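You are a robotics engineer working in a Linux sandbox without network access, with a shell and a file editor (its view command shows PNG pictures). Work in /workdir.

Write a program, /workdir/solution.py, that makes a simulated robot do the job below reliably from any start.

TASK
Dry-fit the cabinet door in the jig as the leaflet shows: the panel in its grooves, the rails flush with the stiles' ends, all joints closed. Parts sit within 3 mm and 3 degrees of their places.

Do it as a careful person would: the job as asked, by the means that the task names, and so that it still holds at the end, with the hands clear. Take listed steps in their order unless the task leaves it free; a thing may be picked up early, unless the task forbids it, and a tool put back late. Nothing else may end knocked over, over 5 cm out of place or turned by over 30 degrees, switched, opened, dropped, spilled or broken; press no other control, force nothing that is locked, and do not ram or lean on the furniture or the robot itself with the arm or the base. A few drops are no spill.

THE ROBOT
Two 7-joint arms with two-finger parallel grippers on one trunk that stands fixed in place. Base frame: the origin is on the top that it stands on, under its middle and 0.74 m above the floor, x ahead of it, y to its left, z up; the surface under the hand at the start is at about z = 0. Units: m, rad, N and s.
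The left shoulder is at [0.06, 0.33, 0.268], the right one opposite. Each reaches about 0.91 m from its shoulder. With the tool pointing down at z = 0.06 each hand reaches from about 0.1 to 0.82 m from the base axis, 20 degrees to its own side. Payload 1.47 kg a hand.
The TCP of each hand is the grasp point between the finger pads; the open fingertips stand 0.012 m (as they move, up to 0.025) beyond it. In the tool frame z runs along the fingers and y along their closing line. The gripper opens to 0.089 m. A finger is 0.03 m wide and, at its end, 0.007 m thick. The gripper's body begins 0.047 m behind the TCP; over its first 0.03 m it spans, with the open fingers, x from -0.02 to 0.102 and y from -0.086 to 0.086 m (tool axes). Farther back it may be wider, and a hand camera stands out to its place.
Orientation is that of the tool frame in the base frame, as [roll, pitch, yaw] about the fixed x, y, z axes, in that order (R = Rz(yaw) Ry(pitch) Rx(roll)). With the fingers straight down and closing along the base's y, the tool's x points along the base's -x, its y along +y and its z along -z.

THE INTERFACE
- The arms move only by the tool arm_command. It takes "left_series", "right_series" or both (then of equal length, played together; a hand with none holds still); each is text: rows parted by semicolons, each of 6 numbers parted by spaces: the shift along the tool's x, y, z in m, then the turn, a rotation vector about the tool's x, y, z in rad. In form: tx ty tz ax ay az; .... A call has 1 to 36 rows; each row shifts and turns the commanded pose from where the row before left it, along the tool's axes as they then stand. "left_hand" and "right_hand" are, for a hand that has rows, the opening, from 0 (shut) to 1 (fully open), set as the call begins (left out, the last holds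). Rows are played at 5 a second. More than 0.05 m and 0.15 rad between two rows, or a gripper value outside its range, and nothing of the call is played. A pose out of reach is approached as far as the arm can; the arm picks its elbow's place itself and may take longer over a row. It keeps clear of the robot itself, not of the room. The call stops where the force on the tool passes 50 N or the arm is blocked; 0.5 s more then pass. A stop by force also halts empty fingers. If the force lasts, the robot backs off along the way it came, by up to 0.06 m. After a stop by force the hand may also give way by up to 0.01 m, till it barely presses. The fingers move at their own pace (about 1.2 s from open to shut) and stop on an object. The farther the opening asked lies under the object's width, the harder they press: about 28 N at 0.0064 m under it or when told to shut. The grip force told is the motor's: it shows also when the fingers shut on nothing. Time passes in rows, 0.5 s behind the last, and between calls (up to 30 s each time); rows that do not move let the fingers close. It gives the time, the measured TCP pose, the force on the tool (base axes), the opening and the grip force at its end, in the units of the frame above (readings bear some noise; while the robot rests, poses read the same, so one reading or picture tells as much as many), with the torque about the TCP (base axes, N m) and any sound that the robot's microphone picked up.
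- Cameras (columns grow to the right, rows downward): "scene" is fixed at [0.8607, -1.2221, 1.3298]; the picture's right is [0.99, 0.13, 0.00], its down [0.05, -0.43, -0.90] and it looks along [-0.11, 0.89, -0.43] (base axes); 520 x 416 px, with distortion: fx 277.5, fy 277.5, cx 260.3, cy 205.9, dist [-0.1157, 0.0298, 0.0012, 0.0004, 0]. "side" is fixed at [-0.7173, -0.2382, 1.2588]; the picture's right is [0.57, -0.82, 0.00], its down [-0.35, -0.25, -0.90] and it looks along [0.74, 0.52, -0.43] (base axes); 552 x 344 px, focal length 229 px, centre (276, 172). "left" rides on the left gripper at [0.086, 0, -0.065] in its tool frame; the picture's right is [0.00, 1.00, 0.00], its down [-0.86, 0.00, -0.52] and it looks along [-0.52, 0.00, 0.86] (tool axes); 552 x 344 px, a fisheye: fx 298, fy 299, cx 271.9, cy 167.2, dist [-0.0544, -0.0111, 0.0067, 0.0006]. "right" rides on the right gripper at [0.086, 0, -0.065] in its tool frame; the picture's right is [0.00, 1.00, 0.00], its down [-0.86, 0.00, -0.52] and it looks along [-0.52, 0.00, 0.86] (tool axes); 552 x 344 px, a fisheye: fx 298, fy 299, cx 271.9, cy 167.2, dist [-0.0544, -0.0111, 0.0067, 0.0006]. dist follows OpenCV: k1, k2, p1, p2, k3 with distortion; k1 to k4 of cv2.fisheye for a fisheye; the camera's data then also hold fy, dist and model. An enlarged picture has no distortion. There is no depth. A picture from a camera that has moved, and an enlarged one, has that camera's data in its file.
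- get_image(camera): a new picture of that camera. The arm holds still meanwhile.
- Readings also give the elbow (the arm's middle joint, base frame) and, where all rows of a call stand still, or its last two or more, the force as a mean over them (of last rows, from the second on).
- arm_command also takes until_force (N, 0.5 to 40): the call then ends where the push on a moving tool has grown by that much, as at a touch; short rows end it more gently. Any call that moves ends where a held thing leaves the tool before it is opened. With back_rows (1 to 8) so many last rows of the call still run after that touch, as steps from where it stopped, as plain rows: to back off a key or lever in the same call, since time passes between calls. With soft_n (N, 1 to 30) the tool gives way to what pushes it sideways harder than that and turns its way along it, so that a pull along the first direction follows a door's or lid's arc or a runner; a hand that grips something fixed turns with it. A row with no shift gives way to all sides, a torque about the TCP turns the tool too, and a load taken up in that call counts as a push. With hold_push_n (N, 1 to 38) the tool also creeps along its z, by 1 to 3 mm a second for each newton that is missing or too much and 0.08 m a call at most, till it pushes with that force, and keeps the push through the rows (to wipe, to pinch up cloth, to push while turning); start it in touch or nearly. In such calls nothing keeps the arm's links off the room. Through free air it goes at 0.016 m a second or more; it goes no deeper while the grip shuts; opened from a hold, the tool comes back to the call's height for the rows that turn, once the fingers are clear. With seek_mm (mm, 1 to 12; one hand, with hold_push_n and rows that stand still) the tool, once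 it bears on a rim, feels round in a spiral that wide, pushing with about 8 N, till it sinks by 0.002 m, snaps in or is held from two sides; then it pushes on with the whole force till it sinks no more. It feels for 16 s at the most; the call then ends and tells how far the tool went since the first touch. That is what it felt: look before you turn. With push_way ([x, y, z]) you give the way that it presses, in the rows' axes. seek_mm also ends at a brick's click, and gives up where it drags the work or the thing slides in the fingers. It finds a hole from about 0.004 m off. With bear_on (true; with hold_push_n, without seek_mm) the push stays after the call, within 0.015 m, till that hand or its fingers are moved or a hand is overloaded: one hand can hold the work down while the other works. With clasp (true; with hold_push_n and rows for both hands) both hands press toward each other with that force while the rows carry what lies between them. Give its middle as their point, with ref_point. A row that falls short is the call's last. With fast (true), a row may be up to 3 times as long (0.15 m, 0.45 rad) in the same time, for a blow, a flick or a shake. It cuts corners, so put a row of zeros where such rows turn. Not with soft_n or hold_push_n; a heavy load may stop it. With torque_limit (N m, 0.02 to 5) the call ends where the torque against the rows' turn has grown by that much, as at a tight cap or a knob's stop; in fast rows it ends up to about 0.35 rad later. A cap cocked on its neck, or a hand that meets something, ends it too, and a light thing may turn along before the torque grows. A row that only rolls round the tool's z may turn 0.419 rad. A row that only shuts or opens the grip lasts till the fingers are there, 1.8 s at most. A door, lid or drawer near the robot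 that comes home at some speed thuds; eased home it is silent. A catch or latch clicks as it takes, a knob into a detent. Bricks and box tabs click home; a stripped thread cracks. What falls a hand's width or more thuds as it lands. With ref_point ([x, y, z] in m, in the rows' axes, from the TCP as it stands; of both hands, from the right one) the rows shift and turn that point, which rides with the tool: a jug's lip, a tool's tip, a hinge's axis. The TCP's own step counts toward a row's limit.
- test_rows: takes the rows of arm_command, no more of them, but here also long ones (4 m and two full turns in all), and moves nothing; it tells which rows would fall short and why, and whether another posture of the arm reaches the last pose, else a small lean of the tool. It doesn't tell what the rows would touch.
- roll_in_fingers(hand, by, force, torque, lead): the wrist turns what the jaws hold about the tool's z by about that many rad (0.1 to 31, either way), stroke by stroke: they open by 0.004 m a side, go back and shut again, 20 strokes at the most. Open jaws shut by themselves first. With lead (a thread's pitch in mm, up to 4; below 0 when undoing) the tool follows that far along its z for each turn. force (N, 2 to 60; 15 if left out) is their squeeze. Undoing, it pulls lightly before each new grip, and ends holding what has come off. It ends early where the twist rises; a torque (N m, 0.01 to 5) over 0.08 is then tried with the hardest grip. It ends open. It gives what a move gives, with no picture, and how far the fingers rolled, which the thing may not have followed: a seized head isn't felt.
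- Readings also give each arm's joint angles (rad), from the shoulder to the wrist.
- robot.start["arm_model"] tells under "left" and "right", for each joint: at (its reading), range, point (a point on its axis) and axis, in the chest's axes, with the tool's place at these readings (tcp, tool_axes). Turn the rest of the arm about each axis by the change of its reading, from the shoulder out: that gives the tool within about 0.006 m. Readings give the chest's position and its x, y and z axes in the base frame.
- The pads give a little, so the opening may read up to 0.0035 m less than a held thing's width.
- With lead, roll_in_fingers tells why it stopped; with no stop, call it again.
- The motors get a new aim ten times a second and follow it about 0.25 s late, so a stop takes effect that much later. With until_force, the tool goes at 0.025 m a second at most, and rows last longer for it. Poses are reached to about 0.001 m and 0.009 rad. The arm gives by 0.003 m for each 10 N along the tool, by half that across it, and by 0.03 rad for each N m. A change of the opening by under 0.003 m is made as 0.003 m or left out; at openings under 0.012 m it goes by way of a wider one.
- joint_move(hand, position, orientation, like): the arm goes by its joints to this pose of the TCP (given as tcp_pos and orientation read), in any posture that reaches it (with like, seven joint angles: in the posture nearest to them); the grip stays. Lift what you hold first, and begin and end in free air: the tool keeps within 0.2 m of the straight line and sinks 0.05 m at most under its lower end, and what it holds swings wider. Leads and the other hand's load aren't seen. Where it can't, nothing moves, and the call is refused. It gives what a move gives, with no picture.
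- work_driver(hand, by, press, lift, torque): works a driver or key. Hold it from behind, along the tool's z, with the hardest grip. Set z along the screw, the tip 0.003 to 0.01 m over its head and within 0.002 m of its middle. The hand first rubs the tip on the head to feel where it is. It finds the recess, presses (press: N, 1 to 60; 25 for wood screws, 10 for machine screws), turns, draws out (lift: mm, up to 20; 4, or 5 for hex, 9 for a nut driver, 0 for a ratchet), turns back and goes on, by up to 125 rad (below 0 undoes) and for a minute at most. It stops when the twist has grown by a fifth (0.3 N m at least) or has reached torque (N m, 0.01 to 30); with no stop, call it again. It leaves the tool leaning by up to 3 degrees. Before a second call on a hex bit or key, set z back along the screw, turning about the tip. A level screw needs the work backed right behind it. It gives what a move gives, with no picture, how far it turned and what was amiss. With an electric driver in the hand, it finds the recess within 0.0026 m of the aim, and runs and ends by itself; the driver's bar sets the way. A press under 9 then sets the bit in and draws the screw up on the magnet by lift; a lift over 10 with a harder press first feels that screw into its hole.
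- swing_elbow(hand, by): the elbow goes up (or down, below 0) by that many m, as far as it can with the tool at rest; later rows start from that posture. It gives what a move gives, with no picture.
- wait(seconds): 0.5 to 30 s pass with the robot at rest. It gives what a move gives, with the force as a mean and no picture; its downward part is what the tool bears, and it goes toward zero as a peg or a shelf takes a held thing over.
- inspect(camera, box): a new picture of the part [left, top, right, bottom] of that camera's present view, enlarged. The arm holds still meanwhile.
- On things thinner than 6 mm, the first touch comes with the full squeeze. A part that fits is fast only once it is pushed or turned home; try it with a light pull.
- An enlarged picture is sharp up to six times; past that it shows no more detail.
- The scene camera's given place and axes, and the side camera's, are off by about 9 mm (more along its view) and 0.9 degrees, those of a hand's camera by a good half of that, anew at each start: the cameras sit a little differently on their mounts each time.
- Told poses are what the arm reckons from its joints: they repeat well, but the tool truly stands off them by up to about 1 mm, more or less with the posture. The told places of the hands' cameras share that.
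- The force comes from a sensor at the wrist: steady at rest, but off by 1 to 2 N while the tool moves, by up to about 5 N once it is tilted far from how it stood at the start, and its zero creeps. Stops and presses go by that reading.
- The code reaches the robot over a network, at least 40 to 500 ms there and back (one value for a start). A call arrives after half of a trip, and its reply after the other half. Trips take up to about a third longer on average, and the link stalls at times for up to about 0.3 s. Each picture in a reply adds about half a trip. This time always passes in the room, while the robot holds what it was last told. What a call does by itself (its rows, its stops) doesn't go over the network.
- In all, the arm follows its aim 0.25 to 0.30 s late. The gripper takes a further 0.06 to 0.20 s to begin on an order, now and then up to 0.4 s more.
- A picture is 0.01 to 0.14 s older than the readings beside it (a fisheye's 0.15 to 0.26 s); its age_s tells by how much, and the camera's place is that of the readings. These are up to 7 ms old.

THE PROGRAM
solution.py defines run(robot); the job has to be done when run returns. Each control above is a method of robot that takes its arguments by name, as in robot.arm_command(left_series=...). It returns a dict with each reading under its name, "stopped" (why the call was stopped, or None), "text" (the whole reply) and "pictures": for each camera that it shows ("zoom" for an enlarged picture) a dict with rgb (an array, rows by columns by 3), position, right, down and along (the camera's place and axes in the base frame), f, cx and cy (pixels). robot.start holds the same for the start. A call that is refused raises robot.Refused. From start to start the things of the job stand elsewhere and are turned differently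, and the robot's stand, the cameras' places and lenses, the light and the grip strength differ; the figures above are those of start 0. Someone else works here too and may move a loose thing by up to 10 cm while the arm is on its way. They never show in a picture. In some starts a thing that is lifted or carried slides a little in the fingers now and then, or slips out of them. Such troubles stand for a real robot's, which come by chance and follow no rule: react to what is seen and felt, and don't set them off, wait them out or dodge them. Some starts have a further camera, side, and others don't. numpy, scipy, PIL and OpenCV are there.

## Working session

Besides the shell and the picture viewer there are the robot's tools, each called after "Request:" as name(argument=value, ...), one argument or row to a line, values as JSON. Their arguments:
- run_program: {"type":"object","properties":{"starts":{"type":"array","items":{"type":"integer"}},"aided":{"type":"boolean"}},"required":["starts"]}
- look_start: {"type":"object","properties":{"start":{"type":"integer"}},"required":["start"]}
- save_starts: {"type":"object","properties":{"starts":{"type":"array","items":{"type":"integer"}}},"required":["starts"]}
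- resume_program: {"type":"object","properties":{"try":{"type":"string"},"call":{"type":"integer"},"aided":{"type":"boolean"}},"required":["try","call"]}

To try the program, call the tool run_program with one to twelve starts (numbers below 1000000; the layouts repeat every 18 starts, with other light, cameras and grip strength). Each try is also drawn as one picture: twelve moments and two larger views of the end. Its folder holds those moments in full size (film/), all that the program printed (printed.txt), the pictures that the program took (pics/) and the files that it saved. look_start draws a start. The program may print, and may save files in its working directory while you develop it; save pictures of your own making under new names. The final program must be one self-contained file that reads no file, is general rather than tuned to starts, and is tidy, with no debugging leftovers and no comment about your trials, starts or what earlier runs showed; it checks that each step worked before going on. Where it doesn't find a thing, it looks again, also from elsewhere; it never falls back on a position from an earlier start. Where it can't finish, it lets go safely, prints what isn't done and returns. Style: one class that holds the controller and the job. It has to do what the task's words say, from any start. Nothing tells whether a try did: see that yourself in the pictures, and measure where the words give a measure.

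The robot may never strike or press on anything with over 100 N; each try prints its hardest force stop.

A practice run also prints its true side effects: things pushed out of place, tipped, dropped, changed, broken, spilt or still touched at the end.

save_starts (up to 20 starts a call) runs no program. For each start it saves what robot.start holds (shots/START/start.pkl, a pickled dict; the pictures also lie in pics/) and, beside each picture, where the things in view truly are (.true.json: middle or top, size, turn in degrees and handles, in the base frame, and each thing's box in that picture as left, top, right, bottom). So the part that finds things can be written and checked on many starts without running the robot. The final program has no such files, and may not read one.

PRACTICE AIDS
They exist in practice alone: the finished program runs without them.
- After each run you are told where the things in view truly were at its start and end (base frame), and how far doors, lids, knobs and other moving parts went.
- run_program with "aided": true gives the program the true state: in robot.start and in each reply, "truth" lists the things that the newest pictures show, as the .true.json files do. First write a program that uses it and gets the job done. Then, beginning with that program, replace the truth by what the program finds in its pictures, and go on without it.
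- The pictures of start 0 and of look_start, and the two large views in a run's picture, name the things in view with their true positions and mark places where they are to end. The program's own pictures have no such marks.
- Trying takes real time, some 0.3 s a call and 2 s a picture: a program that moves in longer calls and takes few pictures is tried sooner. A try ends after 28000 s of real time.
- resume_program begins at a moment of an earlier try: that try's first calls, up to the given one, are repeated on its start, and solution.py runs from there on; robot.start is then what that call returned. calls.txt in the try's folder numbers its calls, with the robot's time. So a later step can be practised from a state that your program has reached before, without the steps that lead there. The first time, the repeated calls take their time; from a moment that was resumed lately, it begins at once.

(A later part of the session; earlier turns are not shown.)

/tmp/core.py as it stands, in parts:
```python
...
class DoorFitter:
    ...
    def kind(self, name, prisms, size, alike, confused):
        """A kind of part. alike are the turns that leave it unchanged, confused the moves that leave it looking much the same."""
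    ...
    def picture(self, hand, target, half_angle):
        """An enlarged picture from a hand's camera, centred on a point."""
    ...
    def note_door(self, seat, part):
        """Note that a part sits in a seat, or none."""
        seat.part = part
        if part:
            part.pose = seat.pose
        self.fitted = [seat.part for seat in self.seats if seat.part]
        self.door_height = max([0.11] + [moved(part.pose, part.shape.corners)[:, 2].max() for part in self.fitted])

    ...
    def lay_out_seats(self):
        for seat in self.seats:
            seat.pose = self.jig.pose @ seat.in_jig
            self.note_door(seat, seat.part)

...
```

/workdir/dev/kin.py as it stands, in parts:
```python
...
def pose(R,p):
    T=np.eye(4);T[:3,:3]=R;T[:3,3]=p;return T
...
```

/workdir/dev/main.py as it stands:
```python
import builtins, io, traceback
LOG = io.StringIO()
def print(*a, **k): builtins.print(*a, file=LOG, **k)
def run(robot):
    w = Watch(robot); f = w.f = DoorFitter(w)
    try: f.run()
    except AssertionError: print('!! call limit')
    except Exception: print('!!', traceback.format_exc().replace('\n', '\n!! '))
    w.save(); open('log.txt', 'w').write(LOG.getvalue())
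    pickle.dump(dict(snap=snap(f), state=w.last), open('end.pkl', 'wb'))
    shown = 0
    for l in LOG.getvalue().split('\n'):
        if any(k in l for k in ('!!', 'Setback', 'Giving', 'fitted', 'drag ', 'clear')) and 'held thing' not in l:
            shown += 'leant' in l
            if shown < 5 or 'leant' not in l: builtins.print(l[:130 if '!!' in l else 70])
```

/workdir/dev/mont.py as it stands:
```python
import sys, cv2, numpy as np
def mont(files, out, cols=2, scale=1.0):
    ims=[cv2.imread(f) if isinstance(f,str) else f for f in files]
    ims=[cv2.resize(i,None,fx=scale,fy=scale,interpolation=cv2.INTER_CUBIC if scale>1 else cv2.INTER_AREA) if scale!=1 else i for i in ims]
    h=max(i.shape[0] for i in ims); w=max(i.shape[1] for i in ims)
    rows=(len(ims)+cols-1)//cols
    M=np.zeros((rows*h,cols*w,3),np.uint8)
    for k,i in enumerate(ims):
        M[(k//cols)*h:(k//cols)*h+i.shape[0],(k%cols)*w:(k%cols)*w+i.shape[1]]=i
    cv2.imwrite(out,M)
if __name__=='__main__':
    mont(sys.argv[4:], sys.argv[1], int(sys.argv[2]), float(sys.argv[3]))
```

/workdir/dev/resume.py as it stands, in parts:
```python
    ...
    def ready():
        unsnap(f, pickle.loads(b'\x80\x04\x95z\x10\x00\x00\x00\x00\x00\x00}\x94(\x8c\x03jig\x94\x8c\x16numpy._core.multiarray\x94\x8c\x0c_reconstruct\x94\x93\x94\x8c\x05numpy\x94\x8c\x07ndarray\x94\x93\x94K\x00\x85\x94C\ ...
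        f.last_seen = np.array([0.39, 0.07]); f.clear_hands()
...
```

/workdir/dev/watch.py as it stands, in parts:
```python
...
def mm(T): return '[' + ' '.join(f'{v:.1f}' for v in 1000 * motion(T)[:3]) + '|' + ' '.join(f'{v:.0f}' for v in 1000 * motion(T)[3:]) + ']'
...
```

View /workdir/runs/034_start121/film.png

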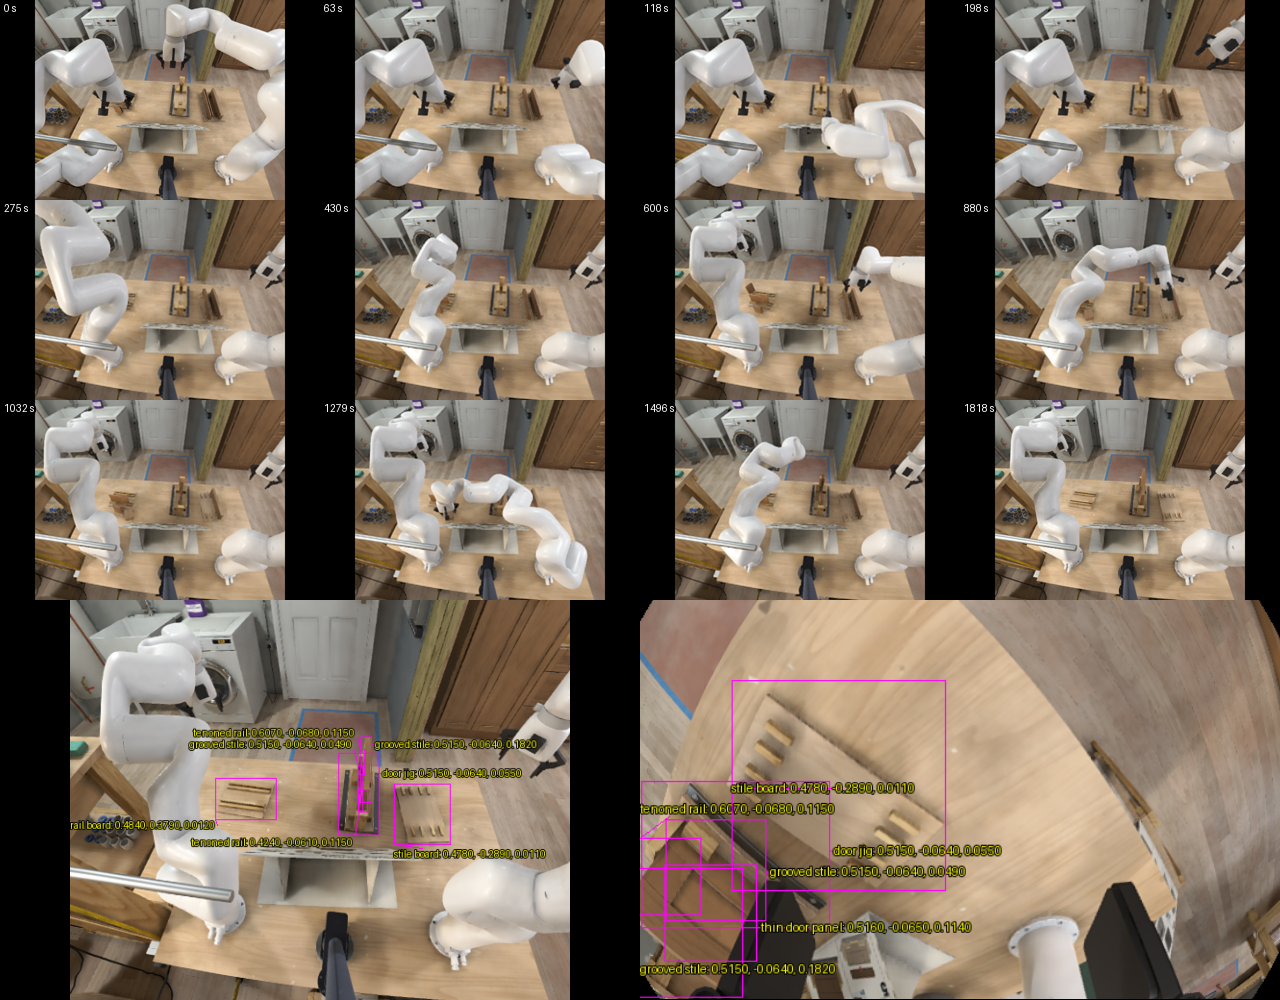

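View /workdir/runs/034_start127/film.png

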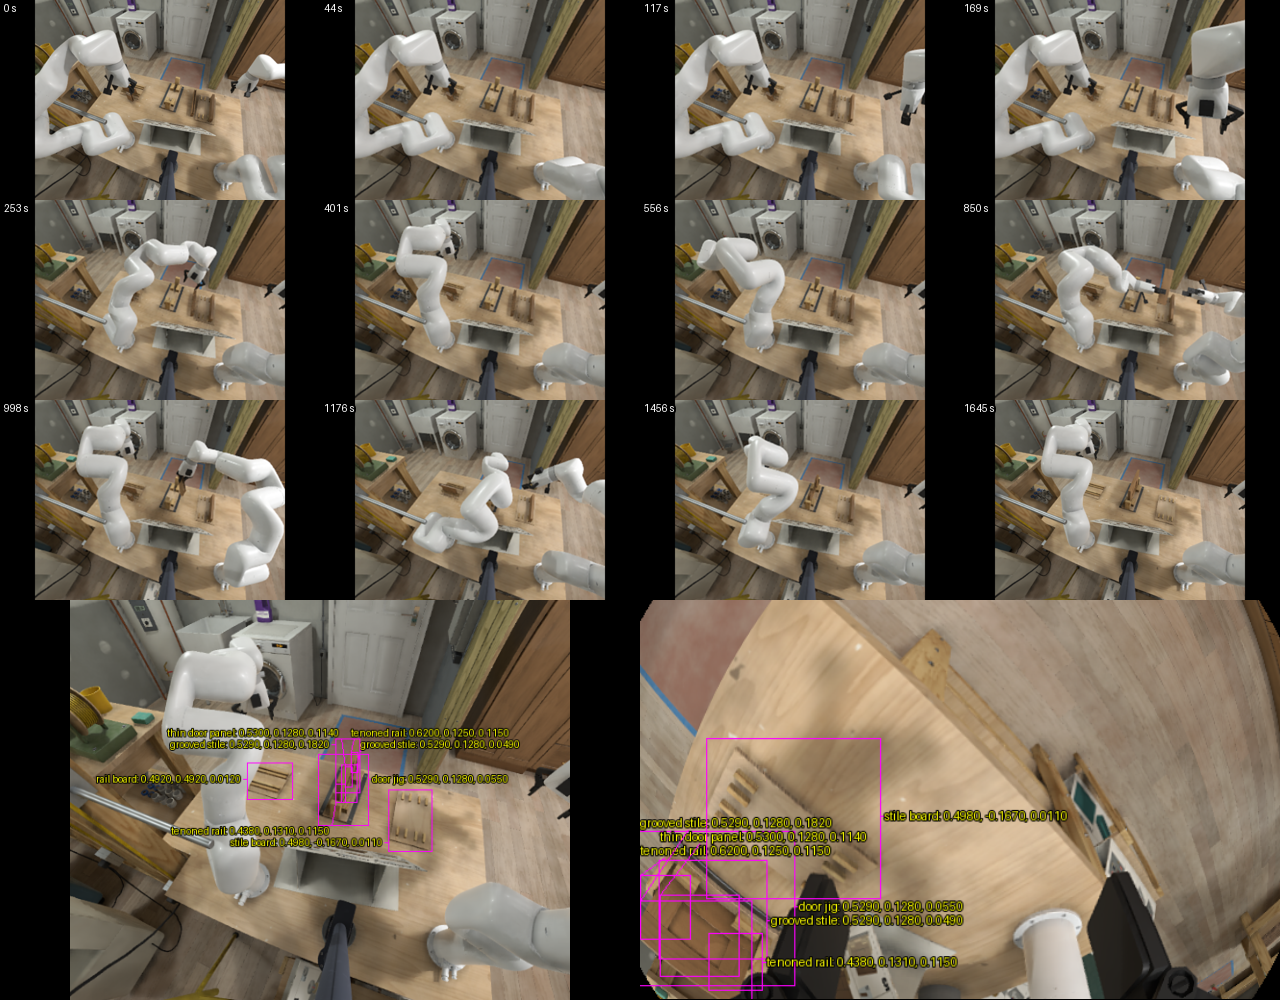

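Request:
run_program(
  starts=[123,124,125,126,128,129,4321,27182,31415,141421,577215,918273],
  aided=false,
)

```text
start 123: the program ran to its end; ended at 1879 s after 861 calls; force stops 0; side effects: none; picture: runs/035_start123/film.png
truly, at the start (base frame, m): 
truly, at the end (base frame, m): door jig middle [0.525, 0.055, 0.055], turned -123.0 degrees; grooved stile middle [0.525, 0.054, 0.182], turned 57.0 degrees; tenoned rail middle [0.575, 0.132, 0.115], turned -123.0 degrees; tenoned rail middle [0.476, -0.022, 0.115], turned 57.0 degrees; thin door panel middle [0.526, 0.055, 0.114], turned 57.0 degrees; grooved stile middle [0.525, 0.055, 0.049], turned 57.0 degrees; stile board middle [0.486, -0.339, 0.011], turned 88.0 degrees; rail board middle [0.463, 0.378, 0.012], turned 75.0 degrees
Setback: the rail slipped out of the left hand.
The door is dry-fitted.

start 124: the program ran to its end; ended at 1384 s after 603 calls; force stops 0; side effects: none; picture: runs/035_start124/film.png
truly, at the start (base frame, m): door jig middle [0.455, 0.062, 0.055], turned 92.0 degrees; grooved stile middle [0.435, -0.13, 0.029], turned -2.0 degrees; tenoned rail middle [0.36, 0.395, 0.047], turned -65.0 degrees; tenoned rail middle [0.588, 0.302, 0.047], turned -149.0 degrees; thin door panel middle [0.44, 0.372, 0.056], turned 90.0 degrees; grooved stile middle [0.485, -0.311, 0.038], turned 166.0 degrees; leaflet middle [0.177, -0.046, 0.133], turned 87.0 degrees; stile board middle [0.494, -0.277, 0.011], turned 76.0 degrees; rail board middle [0.485, 0.372, 0.012], turned 90.0 degrees
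truly, at the end (base frame, m): door jig middle [0.455, 0.062, 0.055], turned 92.0 degrees; grooved stile middle [0.455, 0.061, 0.049], turned 92.0 degrees; tenoned rail middle [0.452, 0.153, 0.115], turned -88.0 degrees; tenoned rail middle [0.459, -0.03, 0.115], turned 92.0 degrees; thin door panel middle [0.455, 0.061, 0.114], turned -88.0 degrees; grooved stile middle [0.455, 0.062, 0.182], turned -88.0 degrees; rail board middle [0.485, 0.372, 0.012], turned 90.0 degrees; stile board middle [0.494, -0.277, 0.011], turned 76.0 degrees
The door is dry-fitted.

start 125: the program ran to its end; ended at 1526 s after 740 calls; force stops 0; side effects: none; picture: runs/035_start125/film.png
truly, at the start (base frame, m): door jig middle [0.475, -0.006, 0.055], turned -169.0 degrees; grooved stile middle [0.442, -0.203, 0.037], turned -30.0 degrees; tenoned rail middle [0.631, 0.34, 0.047], turned 99.0 degrees; tenoned rail middle [0.513, 0.494, 0.047], turned -170.0 degrees; thin door panel middle [0.444, 0.301, 0.056], turned 65.0 degrees; grooved stile middle [0.476, -0.323, 0.038], turned 175.0 degrees; leaflet middle [0.198, 0.042, 0.133], turned 88.0 degrees; rail board middle [0.484, 0.282, 0.012], turned 65.0 degrees; stile board middle [0.479, -0.288, 0.011], turned 85.0 degrees
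truly, at the end (base frame, m): door jig middle [0.475, -0.006, 0.055], turned -169.0 degrees; grooved stile middle [0.476, -0.006, 0.049], turned 11.0 degrees; tenoned rail middle [0.565, 0.011, 0.115], turned -169.0 degrees; tenoned rail middle [0.385, -0.024, 0.115], turned 11.0 degrees; thin door panel middle [0.476, -0.006, 0.114], turned 11.0 degrees; grooved stile middle [0.475, -0.006, 0.182], turned -169.0 degrees; stile board middle [0.479, -0.289, 0.011], turned 85.0 degrees; rail board middle [0.483, 0.282, 0.012], turned 65.0 degrees
Setback: the stile is no longer where it was.
The door is dry-fitted.

start 126: the program ran to its end; ended at 1772 s after 805 calls; force stops 0; side effects: none; picture: runs/035_start126/film.png
truly, at the start (base frame, m): door jig middle [0.466, 0.02, 0.055], turned -102.0 degrees; grooved stile middle [0.539, -0.248, 0.038], turned -179.0 degrees; tenoned rail middle [0.585, 0.445, 0.047], turned 179.0 degrees; tenoned rail middle [0.362, 0.337, 0.015], turned -174.0 degrees; thin door panel middle [0.43, 0.389, 0.056], turned 86.0 degrees; grooved stile middle [0.518, -0.283, 0.038], turned -180.0 degrees; leaflet middle [0.197, 0.043, 0.133], turned 80.0 degrees; rail board middle [0.475, 0.387, 0.012], turned 86.0 degrees; stile board middle [0.518, -0.248, 0.011], turned 90.0 degrees
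truly, at the end (base frame, m): door jig middle [0.466, 0.02, 0.055], turned -102.0 degrees; grooved stile middle [0.466, 0.019, 0.049], turned -102.0 degrees; tenoned rail middle [0.485, 0.11, 0.115], turned -102.0 degrees; tenoned rail middle [0.446, -0.07, 0.115], turned 78.0 degrees; thin door panel middle [0.466, 0.021, 0.114], turned -102.0 degrees; grooved stile middle [0.466, 0.02, 0.182], turned -102.0 degrees; rail board middle [0.473, 0.387, 0.012], turned 87.0 degrees; stile board middle [0.518, -0.247, 0.011], turned 91.0 degrees
The door is dry-fitted.

start 128: the program ran to its end; ended at 1551 s after 710 calls; force stops 0; side effects: none; picture: runs/035_start128/film.png
truly, at the start (base frame, m): door jig middle [0.502, 0.016, 0.055], turned 163.0 degrees; grooved stile middle [0.525, -0.197, 0.034], turned -41.0 degrees; tenoned rail middle [0.35, 0.405, 0.047], turned -109.0 degrees; tenoned rail middle [0.451, 0.393, 0.051], turned -70.0 degrees; thin door panel middle [0.417, 0.403, 0.056], turned 110.0 degrees; grooved stile middle [0.461, -0.32, 0.038], turned 156.0 degrees; leaflet middle [0.184, -0.006, 0.133], turned 93.0 degrees; stile board middle [0.475, -0.288, 0.011], turned 66.0 degrees
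truly, at the end (base frame, m): door jig middle [0.502, 0.016, 0.055], turned 163.0 degrees; grooved stile middle [0.502, 0.016, 0.049], turned -17.0 degrees; tenoned rail middle [0.415, 0.043, 0.115], turned -17.0 degrees; tenoned rail middle [0.59, -0.011, 0.115], turned 163.0 degrees; thin door panel middle [0.503, 0.015, 0.114], turned -17.0 degrees; grooved stile middle [0.502, 0.016, 0.182], turned 163.0 degrees; rail board middle [0.464, 0.42, 0.012], turned 110.0 degrees; stile board middle [0.475, -0.288, 0.011], turned 66.0 degrees
truly, parts that move: work light head turns from 0 (shut) to 60 (open) degrees: 0 at the start, 0 to 0 on the way, 0 at the end; teal box front wall turns from 90 (shut) to 0 (open) degrees: 0 at the start, 0 to 0 on the way, 0 at the end
Setback: the stile slipped out of the right hand.
The door is dry-fitted.

start 129: the program ran to its end; ended at 2456 s after 1031 calls; force stops 0; side effects: none; picture: runs/035_start129/film.png
truly, at the start (base frame, m): 
truly, at the end (base frame, m): door jig middle [0.524, 0.01, 0.055], turned 146.0 degrees; grooved stile middle [0.524, 0.01, 0.049], turned 146.0 degrees; tenoned rail middle [0.6, -0.041, 0.115], turned 146.0 degrees; tenoned rail middle [0.448, 0.061, 0.115], turned -34.0 degrees; thin door panel middle [0.524, 0.009, 0.114], turned -34.0 degrees; grooved stile middle [0.524, 0.01, 0.182], turned 146.0 degrees; rail board middle [0.477, 0.423, 0.012], turned 73.0 degrees; stile board middle [0.508, -0.289, 0.011], turned 73.0 degrees
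Setback: the rail slipped out of the left hand.
Setback: the rail slipped out of the left hand.
The door is dry-fitted.

start 4321: the program ran to its end; ended at 1863 s after 916 calls; force stops 0; side effects: none; picture: runs/035_start4321/film.png
truly, at the start (base frame, m): door jig middle [0.529, 0.128, 0.055], turned -2.0 degrees; grooved stile middle [0.508, -0.056, 0.029], turned 4.0 degrees; tenoned rail middle [0.379, 0.455, 0.047], turned -105.0 degrees; tenoned rail middle [0.472, 0.571, 0.051], turned 94.0 degrees; thin door panel middle [0.443, 0.493, 0.056], turned 89.0 degrees; grooved stile middle [0.498, -0.202, 0.038], turned -179.0 degrees; stile board middle [0.498, -0.167, 0.011], turned 91.0 degrees; leaflet middle [0.19, 0.045, 0.133], turned 98.0 degrees
truly, at the end (base frame, m): door jig middle [0.529, 0.128, 0.055], turned -2.0 degrees; grooved stile middle [0.529, 0.128, 0.049], turned -2.0 degrees; tenoned rail middle [0.438, 0.131, 0.115], turned -2.0 degrees; tenoned rail middle [0.621, 0.125, 0.115], turned 178.0 degrees; thin door panel middle [0.529, 0.128, 0.114], turned -2.0 degrees; grooved stile middle [0.528, 0.128, 0.182], turned -2.0 degrees; rail board middle [0.492, 0.492, 0.012], turned 89.0 degrees; stile board middle [0.498, -0.166, 0.011], turned 90.0 degrees
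Setback: the rail slipped out of the left hand.
Setback: the stile slipped out of the right hand.
The door is dry-fitted.

start 27182: the program ran to its end; ended at 1387 s after 683 calls; force stops 0; side effects: none; picture: runs/035_start27182/film.png
truly, at the start (base frame, m): door jig middle [0.502, 0.016, 0.055], turned 163.0 degrees; grooved stile middle [0.525, -0.197, 0.034], turned -41.0 degrees; tenoned rail middle [0.35, 0.405, 0.047], turned -109.0 degrees; tenoned rail middle [0.451, 0.393, 0.051], turned -70.0 degrees; thin door panel middle [0.417, 0.403, 0.056], turned 110.0 degrees; grooved stile middle [0.461, -0.32, 0.038], turned 156.0 degrees; rail board middle [0.463, 0.42, 0.012], turned 110.0 degrees; leaflet middle [0.184, -0.006, 0.133], turned 93.0 degrees; stile board middle [0.475, -0.288, 0.011], turned 66.0 degrees
truly, at the end (base frame, m): door jig middle [0.502, 0.016, 0.055], turned 163.0 degrees; grooved stile middle [0.503, 0.016, 0.049], turned -17.0 degrees; tenoned rail middle [0.415, 0.044, 0.115], turned -17.0 degrees; tenoned rail middle [0.59, -0.012, 0.115], turned 163.0 degrees; thin door panel middle [0.502, 0.016, 0.114], turned -17.0 degrees; grooved stile middle [0.502, 0.016, 0.182], turned 163.0 degrees; rail board middle [0.463, 0.419, 0.012], turned 110.0 degrees; stile board middle [0.475, -0.289, 0.011], turned 66.0 degrees
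The door is dry-fitted.

start 31415: the program ran to its end; ended at 1874 s after 806 calls; force stops 0; side effects: none; picture: runs/035_start31415/film.png
truly, at the start (base frame, m): door jig middle [0.45, 0.02, 0.055], turned 25.0 degrees; grooved stile middle [0.435, -0.205, 0.01], turned 14.0 degrees; tenoned rail middle [0.611, 0.449, 0.047], turned 74.0 degrees; tenoned rail middle [0.586, 0.337, 0.047], turned 83.0 degrees; thin door panel middle [0.421, 0.341, 0.056], turned 114.0 degrees; grooved stile middle [0.511, -0.339, 0.038], turned -161.0 degrees; leaflet middle [0.174, 0.041, 0.133], turned 89.0 degrees; rail board middle [0.462, 0.359, 0.012], turned 114.0 degrees
truly, at the end (base frame, m): door jig middle [0.45, 0.02, 0.055], turned 25.0 degrees; grooved stile middle [0.45, 0.02, 0.049], turned 25.0 degrees; tenoned rail middle [0.534, 0.059, 0.115], turned -155.0 degrees; tenoned rail middle [0.367, -0.019, 0.115], turned 25.0 degrees; thin door panel middle [0.45, 0.02, 0.114], turned 25.0 degrees; grooved stile middle [0.45, 0.02, 0.182], turned -155.0 degrees; stile board middle [0.5, -0.306, 0.011], turned 109.0 degrees; rail board middle [0.462, 0.359, 0.012], turned 114.0 degrees
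Setback: the stile is no longer where it was.
Setback: the stile slipped out of the right hand.
Setback: the rail slipped out of the left hand.
The door is dry-fitted.

start 141421: the program ran to its end; ended at 7370 s after 3339 calls; force stops 0; side effects: none; picture: runs/035_start141421/film.png
truly, at the start (base frame, m): 
truly, at the end (base frame, m): door jig middle [0.515, -0.068, 0.055], turned -3.0 degrees; grooved stile middle [0.515, -0.068, 0.049], turned 177.0 degrees; tenoned rail middle [0.606, -0.074, 0.115], turned 177.0 degrees; tenoned rail middle [0.423, -0.063, 0.115], turned -3.0 degrees; thin door panel middle [0.622, 0.069, 0.003], turned -93.0 degrees; grooved stile middle [0.482, -0.325, 0.038], turned -174.0 degrees; rail board middle [0.483, 0.379, 0.012], turned 86.0 degrees; stile board middle [0.478, -0.29, 0.011], turned 96.0 degrees
Setback: the rail slipped out of the left hand.
Setback: the panel slipped out of the left hand.
Setback: the panel does not come flush with the jig.
Setback: the panel does not come flush with the jig.
Setback: the panel does not come flush with the jig.
Setback: the panel does not come flush with the jig.
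Setback: the panel does not come flush with the jig.
Setback: the panel does not come flush with the jig.
Setback: the panel does not come flush with the jig.
Setback: the panel does not come flush with the jig.
Setback: the panel does not come flush with the jig.
Not fitted: panel, top stile.

start 577215: the program ran to its end; ended at 1952 s after 830 calls; force stops 0; side effects: none; picture: runs/035_start577215/film.png
truly, at the start (base frame, m): door jig middle [0.478, 0.121, 0.055], turned 172.0 degrees; grooved stile middle [0.551, -0.152, 0.035], turned 46.0 degrees; tenoned rail middle [0.531, 0.495, 0.047], turned -42.0 degrees; tenoned rail middle [0.357, 0.276, 0.015], turned 1.0 degrees; thin door panel middle [0.418, 0.355, 0.056], turned 90.0 degrees; grooved stile middle [0.524, -0.296, 0.038], turned 175.0 degrees; leaflet middle [0.197, 0.014, 0.133], turned 92.0 degrees; stile board middle [0.527, -0.261, 0.011], turned 85.0 degrees; rail board middle [0.463, 0.355, 0.012], turned 90.0 degrees
truly, at the end (base frame, m): door jig middle [0.478, 0.121, 0.055], turned 172.0 degrees; grooved stile middle [0.478, 0.121, 0.049], turned -8.0 degrees; tenoned rail middle [0.387, 0.134, 0.115], turned -8.0 degrees; tenoned rail middle [0.569, 0.108, 0.115], turned 172.0 degrees; thin door panel middle [0.478, 0.121, 0.114], turned -8.0 degrees; grooved stile middle [0.479, 0.121, 0.182], turned 172.0 degrees; rail board middle [0.464, 0.355, 0.012], turned 90.0 degrees; stile board middle [0.527, -0.261, 0.011], turned 85.0 degrees
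truly, parts that move: work light head turns from 0 (shut) to 60 (open) degrees: 0 at the start, 0 to 0 on the way, 0 at the end
Setback: the right arm does not get through.
Setback: the rail slipped out of the right hand.
The door is dry-fitted.

start 918273: the program ran to its end; ended at 1504 s after 738 calls; force stops 0; side effects: none; picture: runs/035_start918273/film.png
truly, at the start (base frame, m): 
truly, at the end (base frame, m): door jig middle [0.524, 0.01, 0.055], turned 146.0 degrees; grooved stile middle [0.525, 0.01, 0.049], turned 146.0 degrees; tenoned rail middle [0.601, -0.042, 0.115], turned 146.0 degrees; tenoned rail middle [0.448, 0.061, 0.115], turned -34.0 degrees; thin door panel middle [0.524, 0.01, 0.114], turned -34.0 degrees; grooved stile middle [0.524, 0.01, 0.182], turned 146.0 degrees; rail board middle [0.477, 0.423, 0.012], turned 73.0 degrees; stile board middle [0.508, -0.288, 0.011], turned 73.0 degrees
The door is dry-fitted.
```

```bash
cd /workdir; grep inspect runs/034_start127/calls.txt | awk '{printf "%s@%s ", $1, $2}' | cut -c1-900; echo; python3 dev/mont.py /tmp/m.png 6 0.45 $(ls runs/034_start127/pics/*_zoom.png | sed -n '22,51p')
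```

```text
8@18.5 11@23.2 14@27.2 18@37.7 22@50.3 25@54.9 29@65.5 32@72.1 36@80.8 74@176.5 77@180.3 132@335.2 135@339.7 154@390.8 157@395.6 169@418.5 181@439.5 202@472.4 216@492.7 224@504.4 232@513.7 235@522.8 246@542.3 262@577.4 266@587.1 269@593.0 273@602.5 281@629.2 292@656.9 302@679.9 308@693.0 311@698.6 331@726.2 341@751.0 345@760.7 348@766.1 361@807.9 364@813.2 376@848.8 398@912.2 402@924.1 406@933.4 410@944.8 414@953.8 418@961.4 421@969.4 424@974.9 437@1006.0 438@1006.1 441@1011.0 442@1011.2 454@1039.0 455@1039.1 461@1064.5 469@1080.4 472@1085.6 485@1114.8 488@1120.4 516@1164.4 517@1164.6 520@1169.2 521@1169.4 524@1172.0 525@1172.1 528@1177.0 529@1177.1 538@1191.0 539@1191.1 550@1207.2 553@1212.1 556@1217.4 575@1255.1 578@1260.2 597@1311.5 600@1316.2 616@1359.4 617@1359.5 620@1367.5 621@1367.7 624@1370.3 625@1370.4 628@1375.2 629@1375.4 638@1390.0 639@1390.2 645@1409.2 649@1418.1 653@1424.6 
```

```bash
cd /workdir && cp /tmp/m.png /tmp/m127.png
ls runs/035_start141421/pics/*.png | wc -l; python3 - <<'EOF'
import itertools
L=[l.split() for l in open('/workdir/runs/035_start141421/calls.txt')]
s=''
for l in L[500:1500]:
    c={'arm_command':'a','swing_elbow':'s','wait':'w','inspect':f'[{l[0]}]'}[l[3]]
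    s+=c
print(s)
EOF
cat dev/mkresume.py; cat dev/build; sed -n 28,70p dev/watch.py; ls dev
```

```text
413
asasasw[508]asasasasasasasw[524]aw[527]awaaawaasasasasasasasasasasasasasasasasasasasasasasasasasaaaaaw[591][592]aw[595][596]aw[599][600]aw[603][604]aaaaaaaw[613][614]aasasasasasasasasasaw[636]asasasasasasasasasasasaaw[662]aaw[666]aasasasasasasasasasasw[689]aw[692]awaaawaasasasasasasasasasasasasasasasaaasasasasasaaaaaw[748][749]aasasasasasasaw[765]asasasasaaw[777]aw[780]aasasasasasasasasasw[801]asasasasasaaw[815]aaw[819]aaw[823]aw[826]awaaaaaaaaaaw[840]aw[843]aaw[847]aaw[851]aaaaaw[858]aw[861]aaw[865]aw[868]awaaaaaaaawawawawawawawawawawawaaaaaaaaw[909]aaw[913]aw[916]aaaaw[922]aw[925]aaw[929]aw[932]awaaaaaaaawawawawawawawawawawawaaaaaaaaaw[974]aw[977]aw[980]aaw[984]aaaaw[990]aw[993]aaw[997]aaw[1001]awaaaaaaaawawawawawawawawawawawaaaaaaaaaw[1043]aw[1046]aw[1049]aw[1052]aaaaw[1058]aaw[1062]aaw[1066]aw[1069]awaaaaaaaawawawawawawawawawawawaaaaaaaaw[1110]aaw[1114]aw[1117]aaw[1121]aaaw[1126]aaw[1130]aaw[1134]aaw[1138]awaaaaaaaawawawawawawawawawawawaaaaaaaaaw[1180]aw[1183]aaw[1187]aaaw[1192]aaw[1196]aaw[1200]aaw[1204]awaaaaaaaawawawawawawawawawawawaaaaaaaaaw[1246]aaw[1250]aw[1253]aw[1256]aaaaaw[1263]aaw[1267]aaw[1271]aw[1274]awaaaaaaaawawawawawawawawawawawaaaaaaaaaw[1316]aw[1319]aw[1322]aaw[1326]aaaaw[1332]aaw[1336]aaw[1340]aw[1343]awaaaaaaaawawawawawawawawawawawaaaaaaaaw[1384]aaw[1388]aw[1391]aaw[1395]aaaaw[1401]aaw[1405]aaw[1409]aw[1412]awaaaaaaaawawawawawawawawawawawaaaaaaaaaw[1454]aaw[1458]aaw[1462]aaaaw[1468]aaw[1472]aaw[1476]aw[1479]awaaaaaaaawawawawawaw
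# usage: mkresume.py RUN picidx [python statements run before assemble]
import sys,pickle,os,base64
run,k=sys.argv[1],int(sys.argv[2]); P=pickle.load(open(f'/workdir/runs/{run}/pics.pkl','rb')); c=P[k]
main=open('/workdir/dev/main.py').read()
extra=sys.argv[3] if len(sys.argv)>3 else 'pass'
main=main.replace("    try: f.run()",f"    def ready():\n        unsnap(f, pickle.loads({pickle.dumps(c['snap'])!r}))\n        {extra}\n    f.get_ready = ready; globals()['MAX_CALLS'] = {os.environ.get('CALLS',300)}\n    try: f.run()")
open('/workdir/dev/resume.py','w').write(main); os.system('/workdir/dev/build resume'); print('call',c['call']-1,c['stack'])
#!/bin/sh
cd /workdir && cat src/*.py dev/watch.py dev/${1:-main}.py > solution.py && python3 -m py_compile solution.py
    def save(s): pickle.dump(s.trace, open('trace.pkl', 'wb')); pickle.dump(s.pics, open('pics.pkl', 'wb')); print('cpu', round(time.process_time()), 'calls', s.n, 'pics', len(s.pics))
def mm(T): return '[' + ' '.join(f'{v:.1f}' for v in 1000 * motion(T)[:3]) + '|' + ' '.join(f'{v:.0f}' for v in 1000 * motion(T)[3:]) + ']'
def show(h, pose):
    T = pose @ h.grasp.pose
    return f"{h.hand[0]} w{h.grasp.width*1000:.0f} o{[round(o*1000) for o in h.openings]} t{np.round(h.grasp.touch*1000).astype(int)} lean{np.degrees(np.arccos(min(1,-T[2,2]))):.0f} c{h.cost:.0f}"
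arm_nodes.npy
base0.py
build
coll.py
collect1.py
collect2.py
collect3.py
ctl.py
ctl2.py
ed.py
esc.py
exp.py
fake.py
final
fitarm.py
fitjig.py
kin.py
lay.py
main.py
meas.py
mkexp.py
mkresume.py
mont.py
off.py
pics.py
pk.py
py
resume.py
scenes
sil.py
stub.py
t_carry.py
t_contacts.py
t_esc.py
t_esc2.py
t_esc3.py
t_fake.py
t_find.py
t_flip.py
t_hull.py
t_plan.py
t_reach.py
t_wall.py
tr.py
tri.py
vis.py
watch.py
```

View /workdir/runs/035_start141421/film.png

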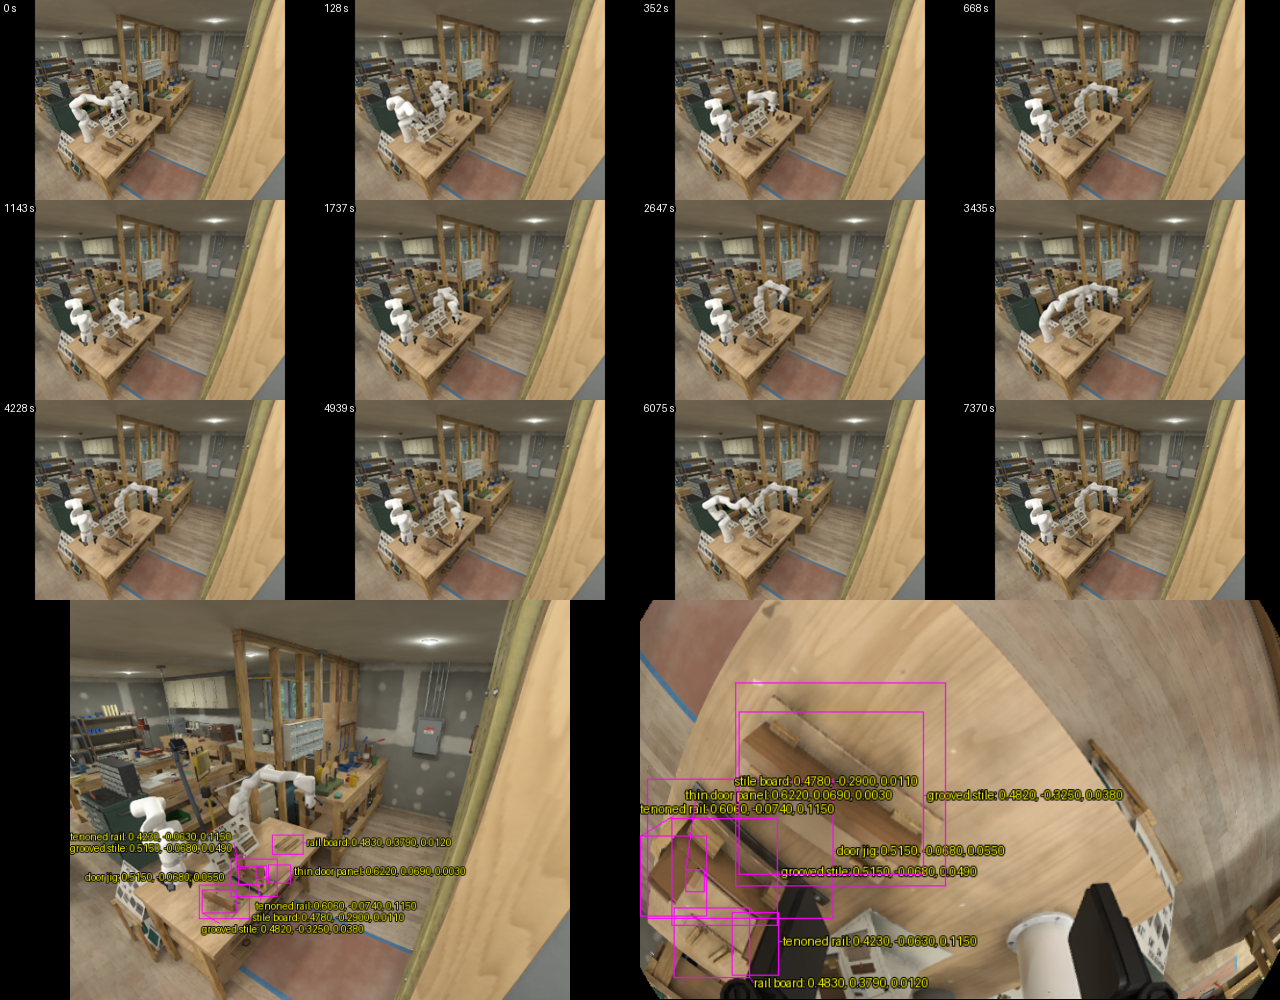

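View /tmp/m.png

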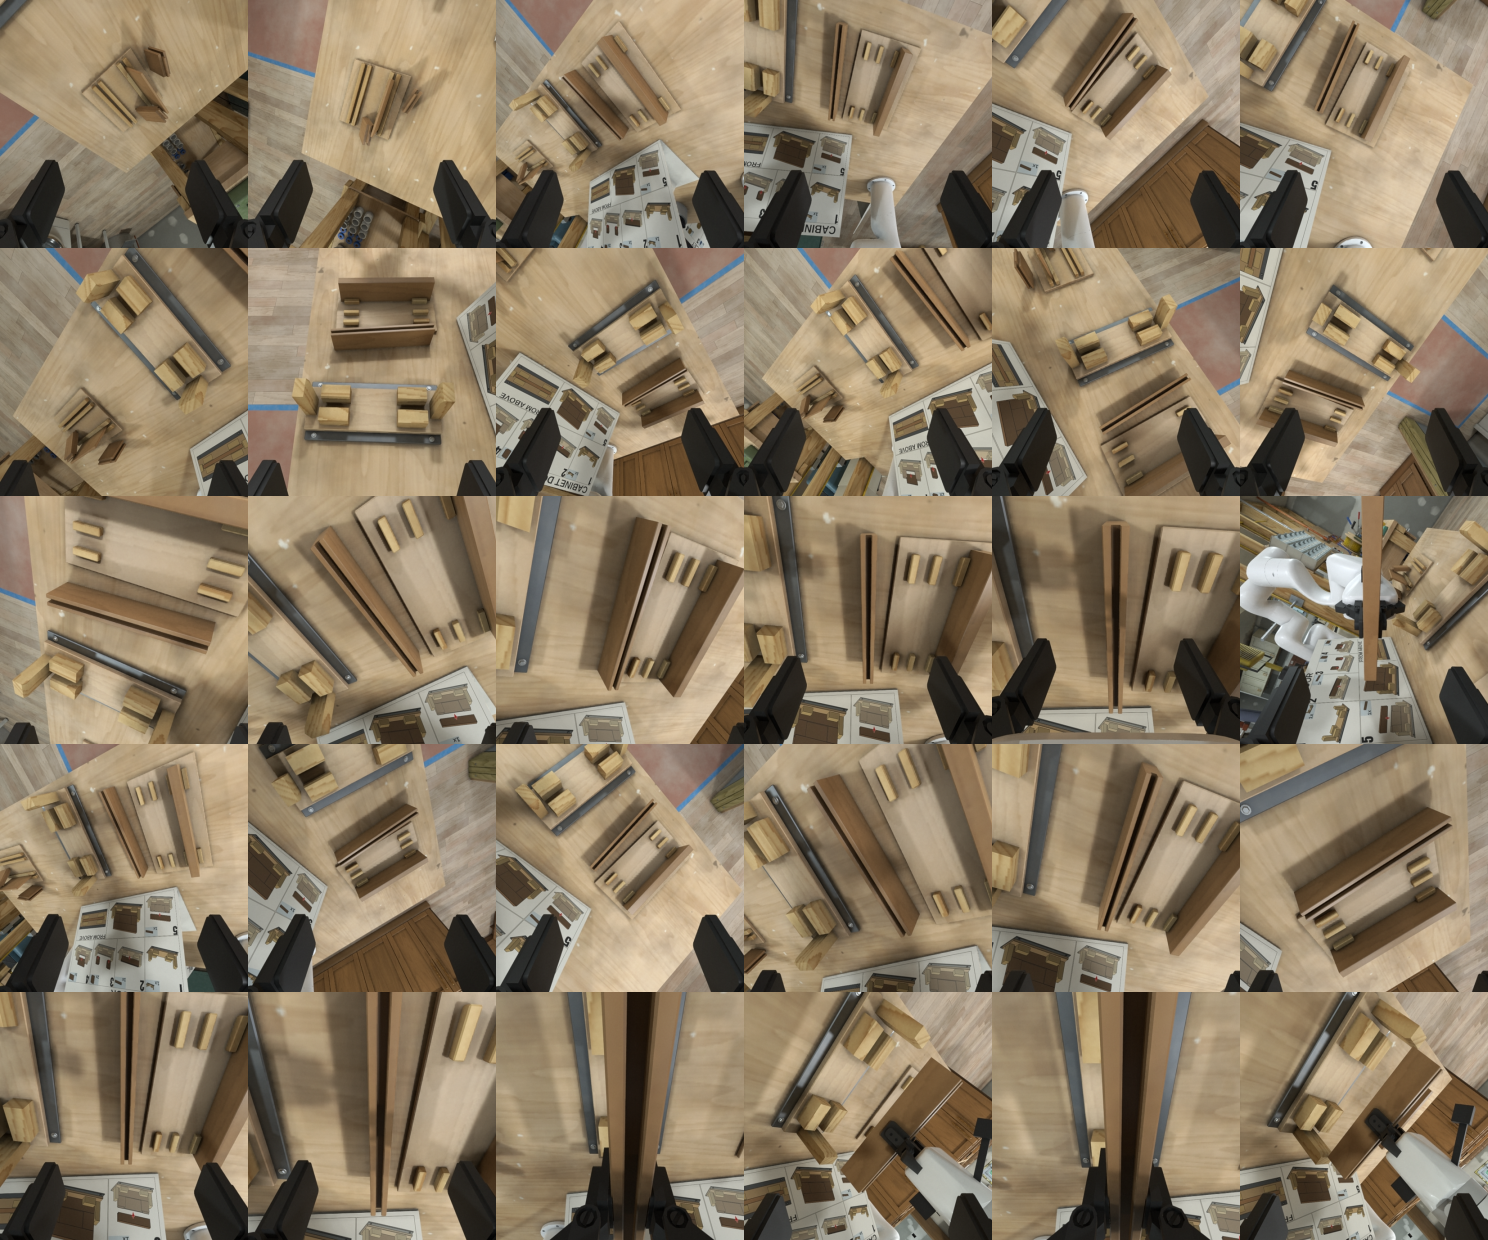

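```bash
cd /workdir && python3 dev/mont.py /tmp/m.png 4 0.65 $(for k in 692 765 823 826 865 868 929 932; do echo runs/035_start141421/pics/${k}_zoom.png; done); cat dev/main.py; grep -A22 "stand up" runs/030_start7/log.txt | cut -c1-150
```

```text
import builtins, io, traceback
LOG = io.StringIO()
def print(*a, **k): builtins.print(*a, file=LOG, **k)
def run(robot):
    w = Watch(robot); f = w.f = DoorFitter(w)
    try: f.run()
    except AssertionError: print('!! call limit')
    except Exception: print('!!', traceback.format_exc().replace('\n', '\n!! '))
    w.save(); open('log.txt', 'w').write(LOG.getvalue())
    pickle.dump(dict(snap=snap(f), state=w.last), open('end.pkl', 'wb'))
    shown = 0
    for l in LOG.getvalue().split('\n'):
        if any(k in l for k in ('!!', 'Setback', 'Giving', 'fitted', 'drag ', 'clear')) and 'held thing' not in l:
            shown += 'leant' in l
            if shown < 5 or 'leant' not in l: builtins.print(l[:130 if '!!' in l else 70])[ WARN:0@0.009] global loadsave.cpp:275 findDecoder imread_('runs/035_start141421/pics/692_zoom.png'): can't open/read file: check file path/integrity
[ WARN:0@0.009] global loadsave.cpp:275 findDecoder imread_('runs/035_start141421/pics/765_zoom.png'): can't open/read file: check file path/integrity
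[ WARN:0@0.020] global loadsave.cpp:275 findDecoder imread_('runs/035_start141421/pics/826_zoom.png'): can't open/read file: check file path/integrity
[ WARN:0@0.020] global loadsave.cpp:275 findDecoder imread_('runs/035_start141421/pics/865_zoom.png'): can't open/read file: check file path/integrity
[ WARN:0@0.020] global loadsave.cpp:275 findDecoder imread_('runs/035_start141421/pics/868_zoom.png'): can't open/read file: check file path/integrity
[ WARN:0@0.030] global loadsave.cpp:275 findDecoder imread_('runs/035_start141421/pics/932_zoom.png'): can't open/read file: check file path/integrity
Traceback (most recent call last):
  File "/workdir/dev/mont.py", line 12, in <module>
    mont(sys.argv[4:], sys.argv[1], int(sys.argv[2]), float(sys.argv[3]))
    ~~~~^^^^^^^^^^^^^^^^^^^^^^^^^^^^^^^^^^^^^^^^^^^^^^^^^^^^^^^^^^^^^^^^^
  File "/workdir/dev/mont.py", line 4, in mont
    ims=[cv2.resize(i,None,fx=scale,fy=scale,interpolation=cv2.INTER_CUBIC if scale>1 else cv2.INTER_AREA) if scale!=1 else i for i in ims]
         ~~~~~~~~~~^^^^^^^^^^^^^^^^^^^^^^^^^^^^^^^^^^^^^^^^^^^^^^^^^^^^^^^^^^^^^^^^^^^^^^^^^^^^^^^^^^^^^^^
cv2.error: OpenCV(4.12.0) /io/opencv/modules/imgproc/src/resize.cpp:4208: error: (-215:Assertion failed) !ssize.empty() in function 'resize'
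```

```bash
cd /workdir && cat > dev/bycall.py <<'EOF'
# usage: bycall.py RUN cols scale call.. -> /tmp/m.png (for runs of the final build)
import sys,glob,os
sys.path.insert(0,'/workdir/dev'); from mont import mont
r='/workdir/runs/'+sys.argv[1]
calls=[int(l.split()[0]) for l in open(r+'/calls.txt') if 'inspect' in l]
files=sorted(glob.glob(r+'/pics/*_zoom.png'),key=lambda p:int(os.path.basename(p).split('_')[0]))
print(len(calls),len(files)); D=dict(zip(calls,files))
mont([D[int(c)] for c in sys.argv[4:]],'/tmp/m.png',int(sys.argv[2]),float(sys.argv[3]))
EOF
python3 dev/bycall.py 035_start141421 4 0.65 692 765 823 826 865 868 929 932; ls runs | grep "^029\|^030"; grep -h -A18 "stand up" runs/030*/log.txt | cut -c1-150
```

```text
409 409
029_start7
030_start7
```

View /tmp/m.png

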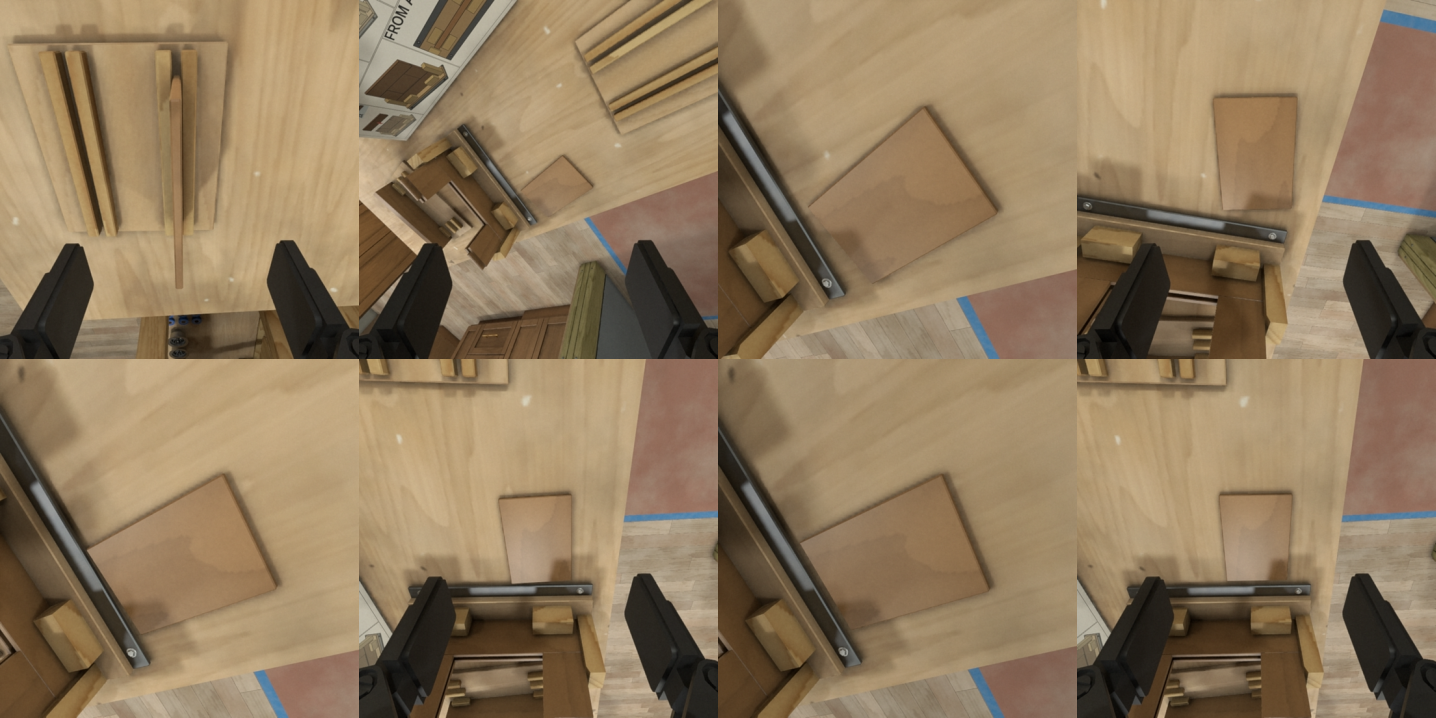

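```bash
cd /workdir && grep -h -A18 "stand up" runs/029*/log.txt | cut -c1-150
```

```text
   stand up right [0.3945 0.068  0.003 ] 0.094 0.005 [0.1372 0.9905 0.    ] [0.1371 0.9897 0.04  ] 0
<0>   sight right 0.61 [0.3 -0.5 1.4|-0 0 0]
   touch right [-0.6 0.7 -0.7|-9 -3 -2] [ 0.2 -0.1  0.1]
   home [-1.4 0.3 -0.5|-1 -5 -5]
<1>   arc 0.4 [-0.2  0.4  0.4] [ 0.1  0.  94. ] 
<2>   arc 2.5 [-0.7 -0.3  2.5] [ 0.1  0.5 93.7] 
<3>   arc 3.0 [-0.7 -0.3  3. ] [ 0.2  3.3 94.1] 
<4>   arc 3.5 [-0.  -0.1  3.5] [ 0.   9.7 93.6] 
<5>   arc 3.6 [-0.1  0.3  3.6] [ 0.6 21.8 91.8] 
<6>   arc 4.0 [0.7 0.9 3.9] [ 0.8 32.8 88.8] 
<7>   arc 3.4 [0.2 1.3 3.2] [ 1.2 43.  84. ] 
<8>   arc 0.5 [-0.2  0.1  0.5] [ 0.3 50.5 76. ] 
<9>   arc -0.0 [-0.2 -0.3  0.2] [ 0.  59.6 68.7] 
<10>   end None [ 0.1  0.1 -0.1] [0.4 0.1 -0.2|-0 0 -0] 
True
cpu 2 calls 45 pics 11
```

```bash
cd /workdir && python3 - <<'EOF'
main=open('/workdir/dev/main.py').read()
main=main.replace("    try: f.run()",'''    ready, stand = f.get_ready, f.stand_up
    def get_ready():
        ready(); f.lay_out_seats(); f.last_seen = np.array([0.62, 0.09])
        for seat in f.seats[:3]: f.note_door(seat, Record(kind=seat.kind, shape=seat.kind.shape))
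    def stand_up(part):
        if stand(part): f.picture('left', part.pose[:3, 3], 0.55); assert 0
    f.get_ready, f.stand_up = get_ready, stand_up; globals()['MAX_CALLS'] = 520
    try: f.run()''')
open('/workdir/dev/resume.py','w').write(main)
EOF
dev/build resume
```

```text
(no output)
```

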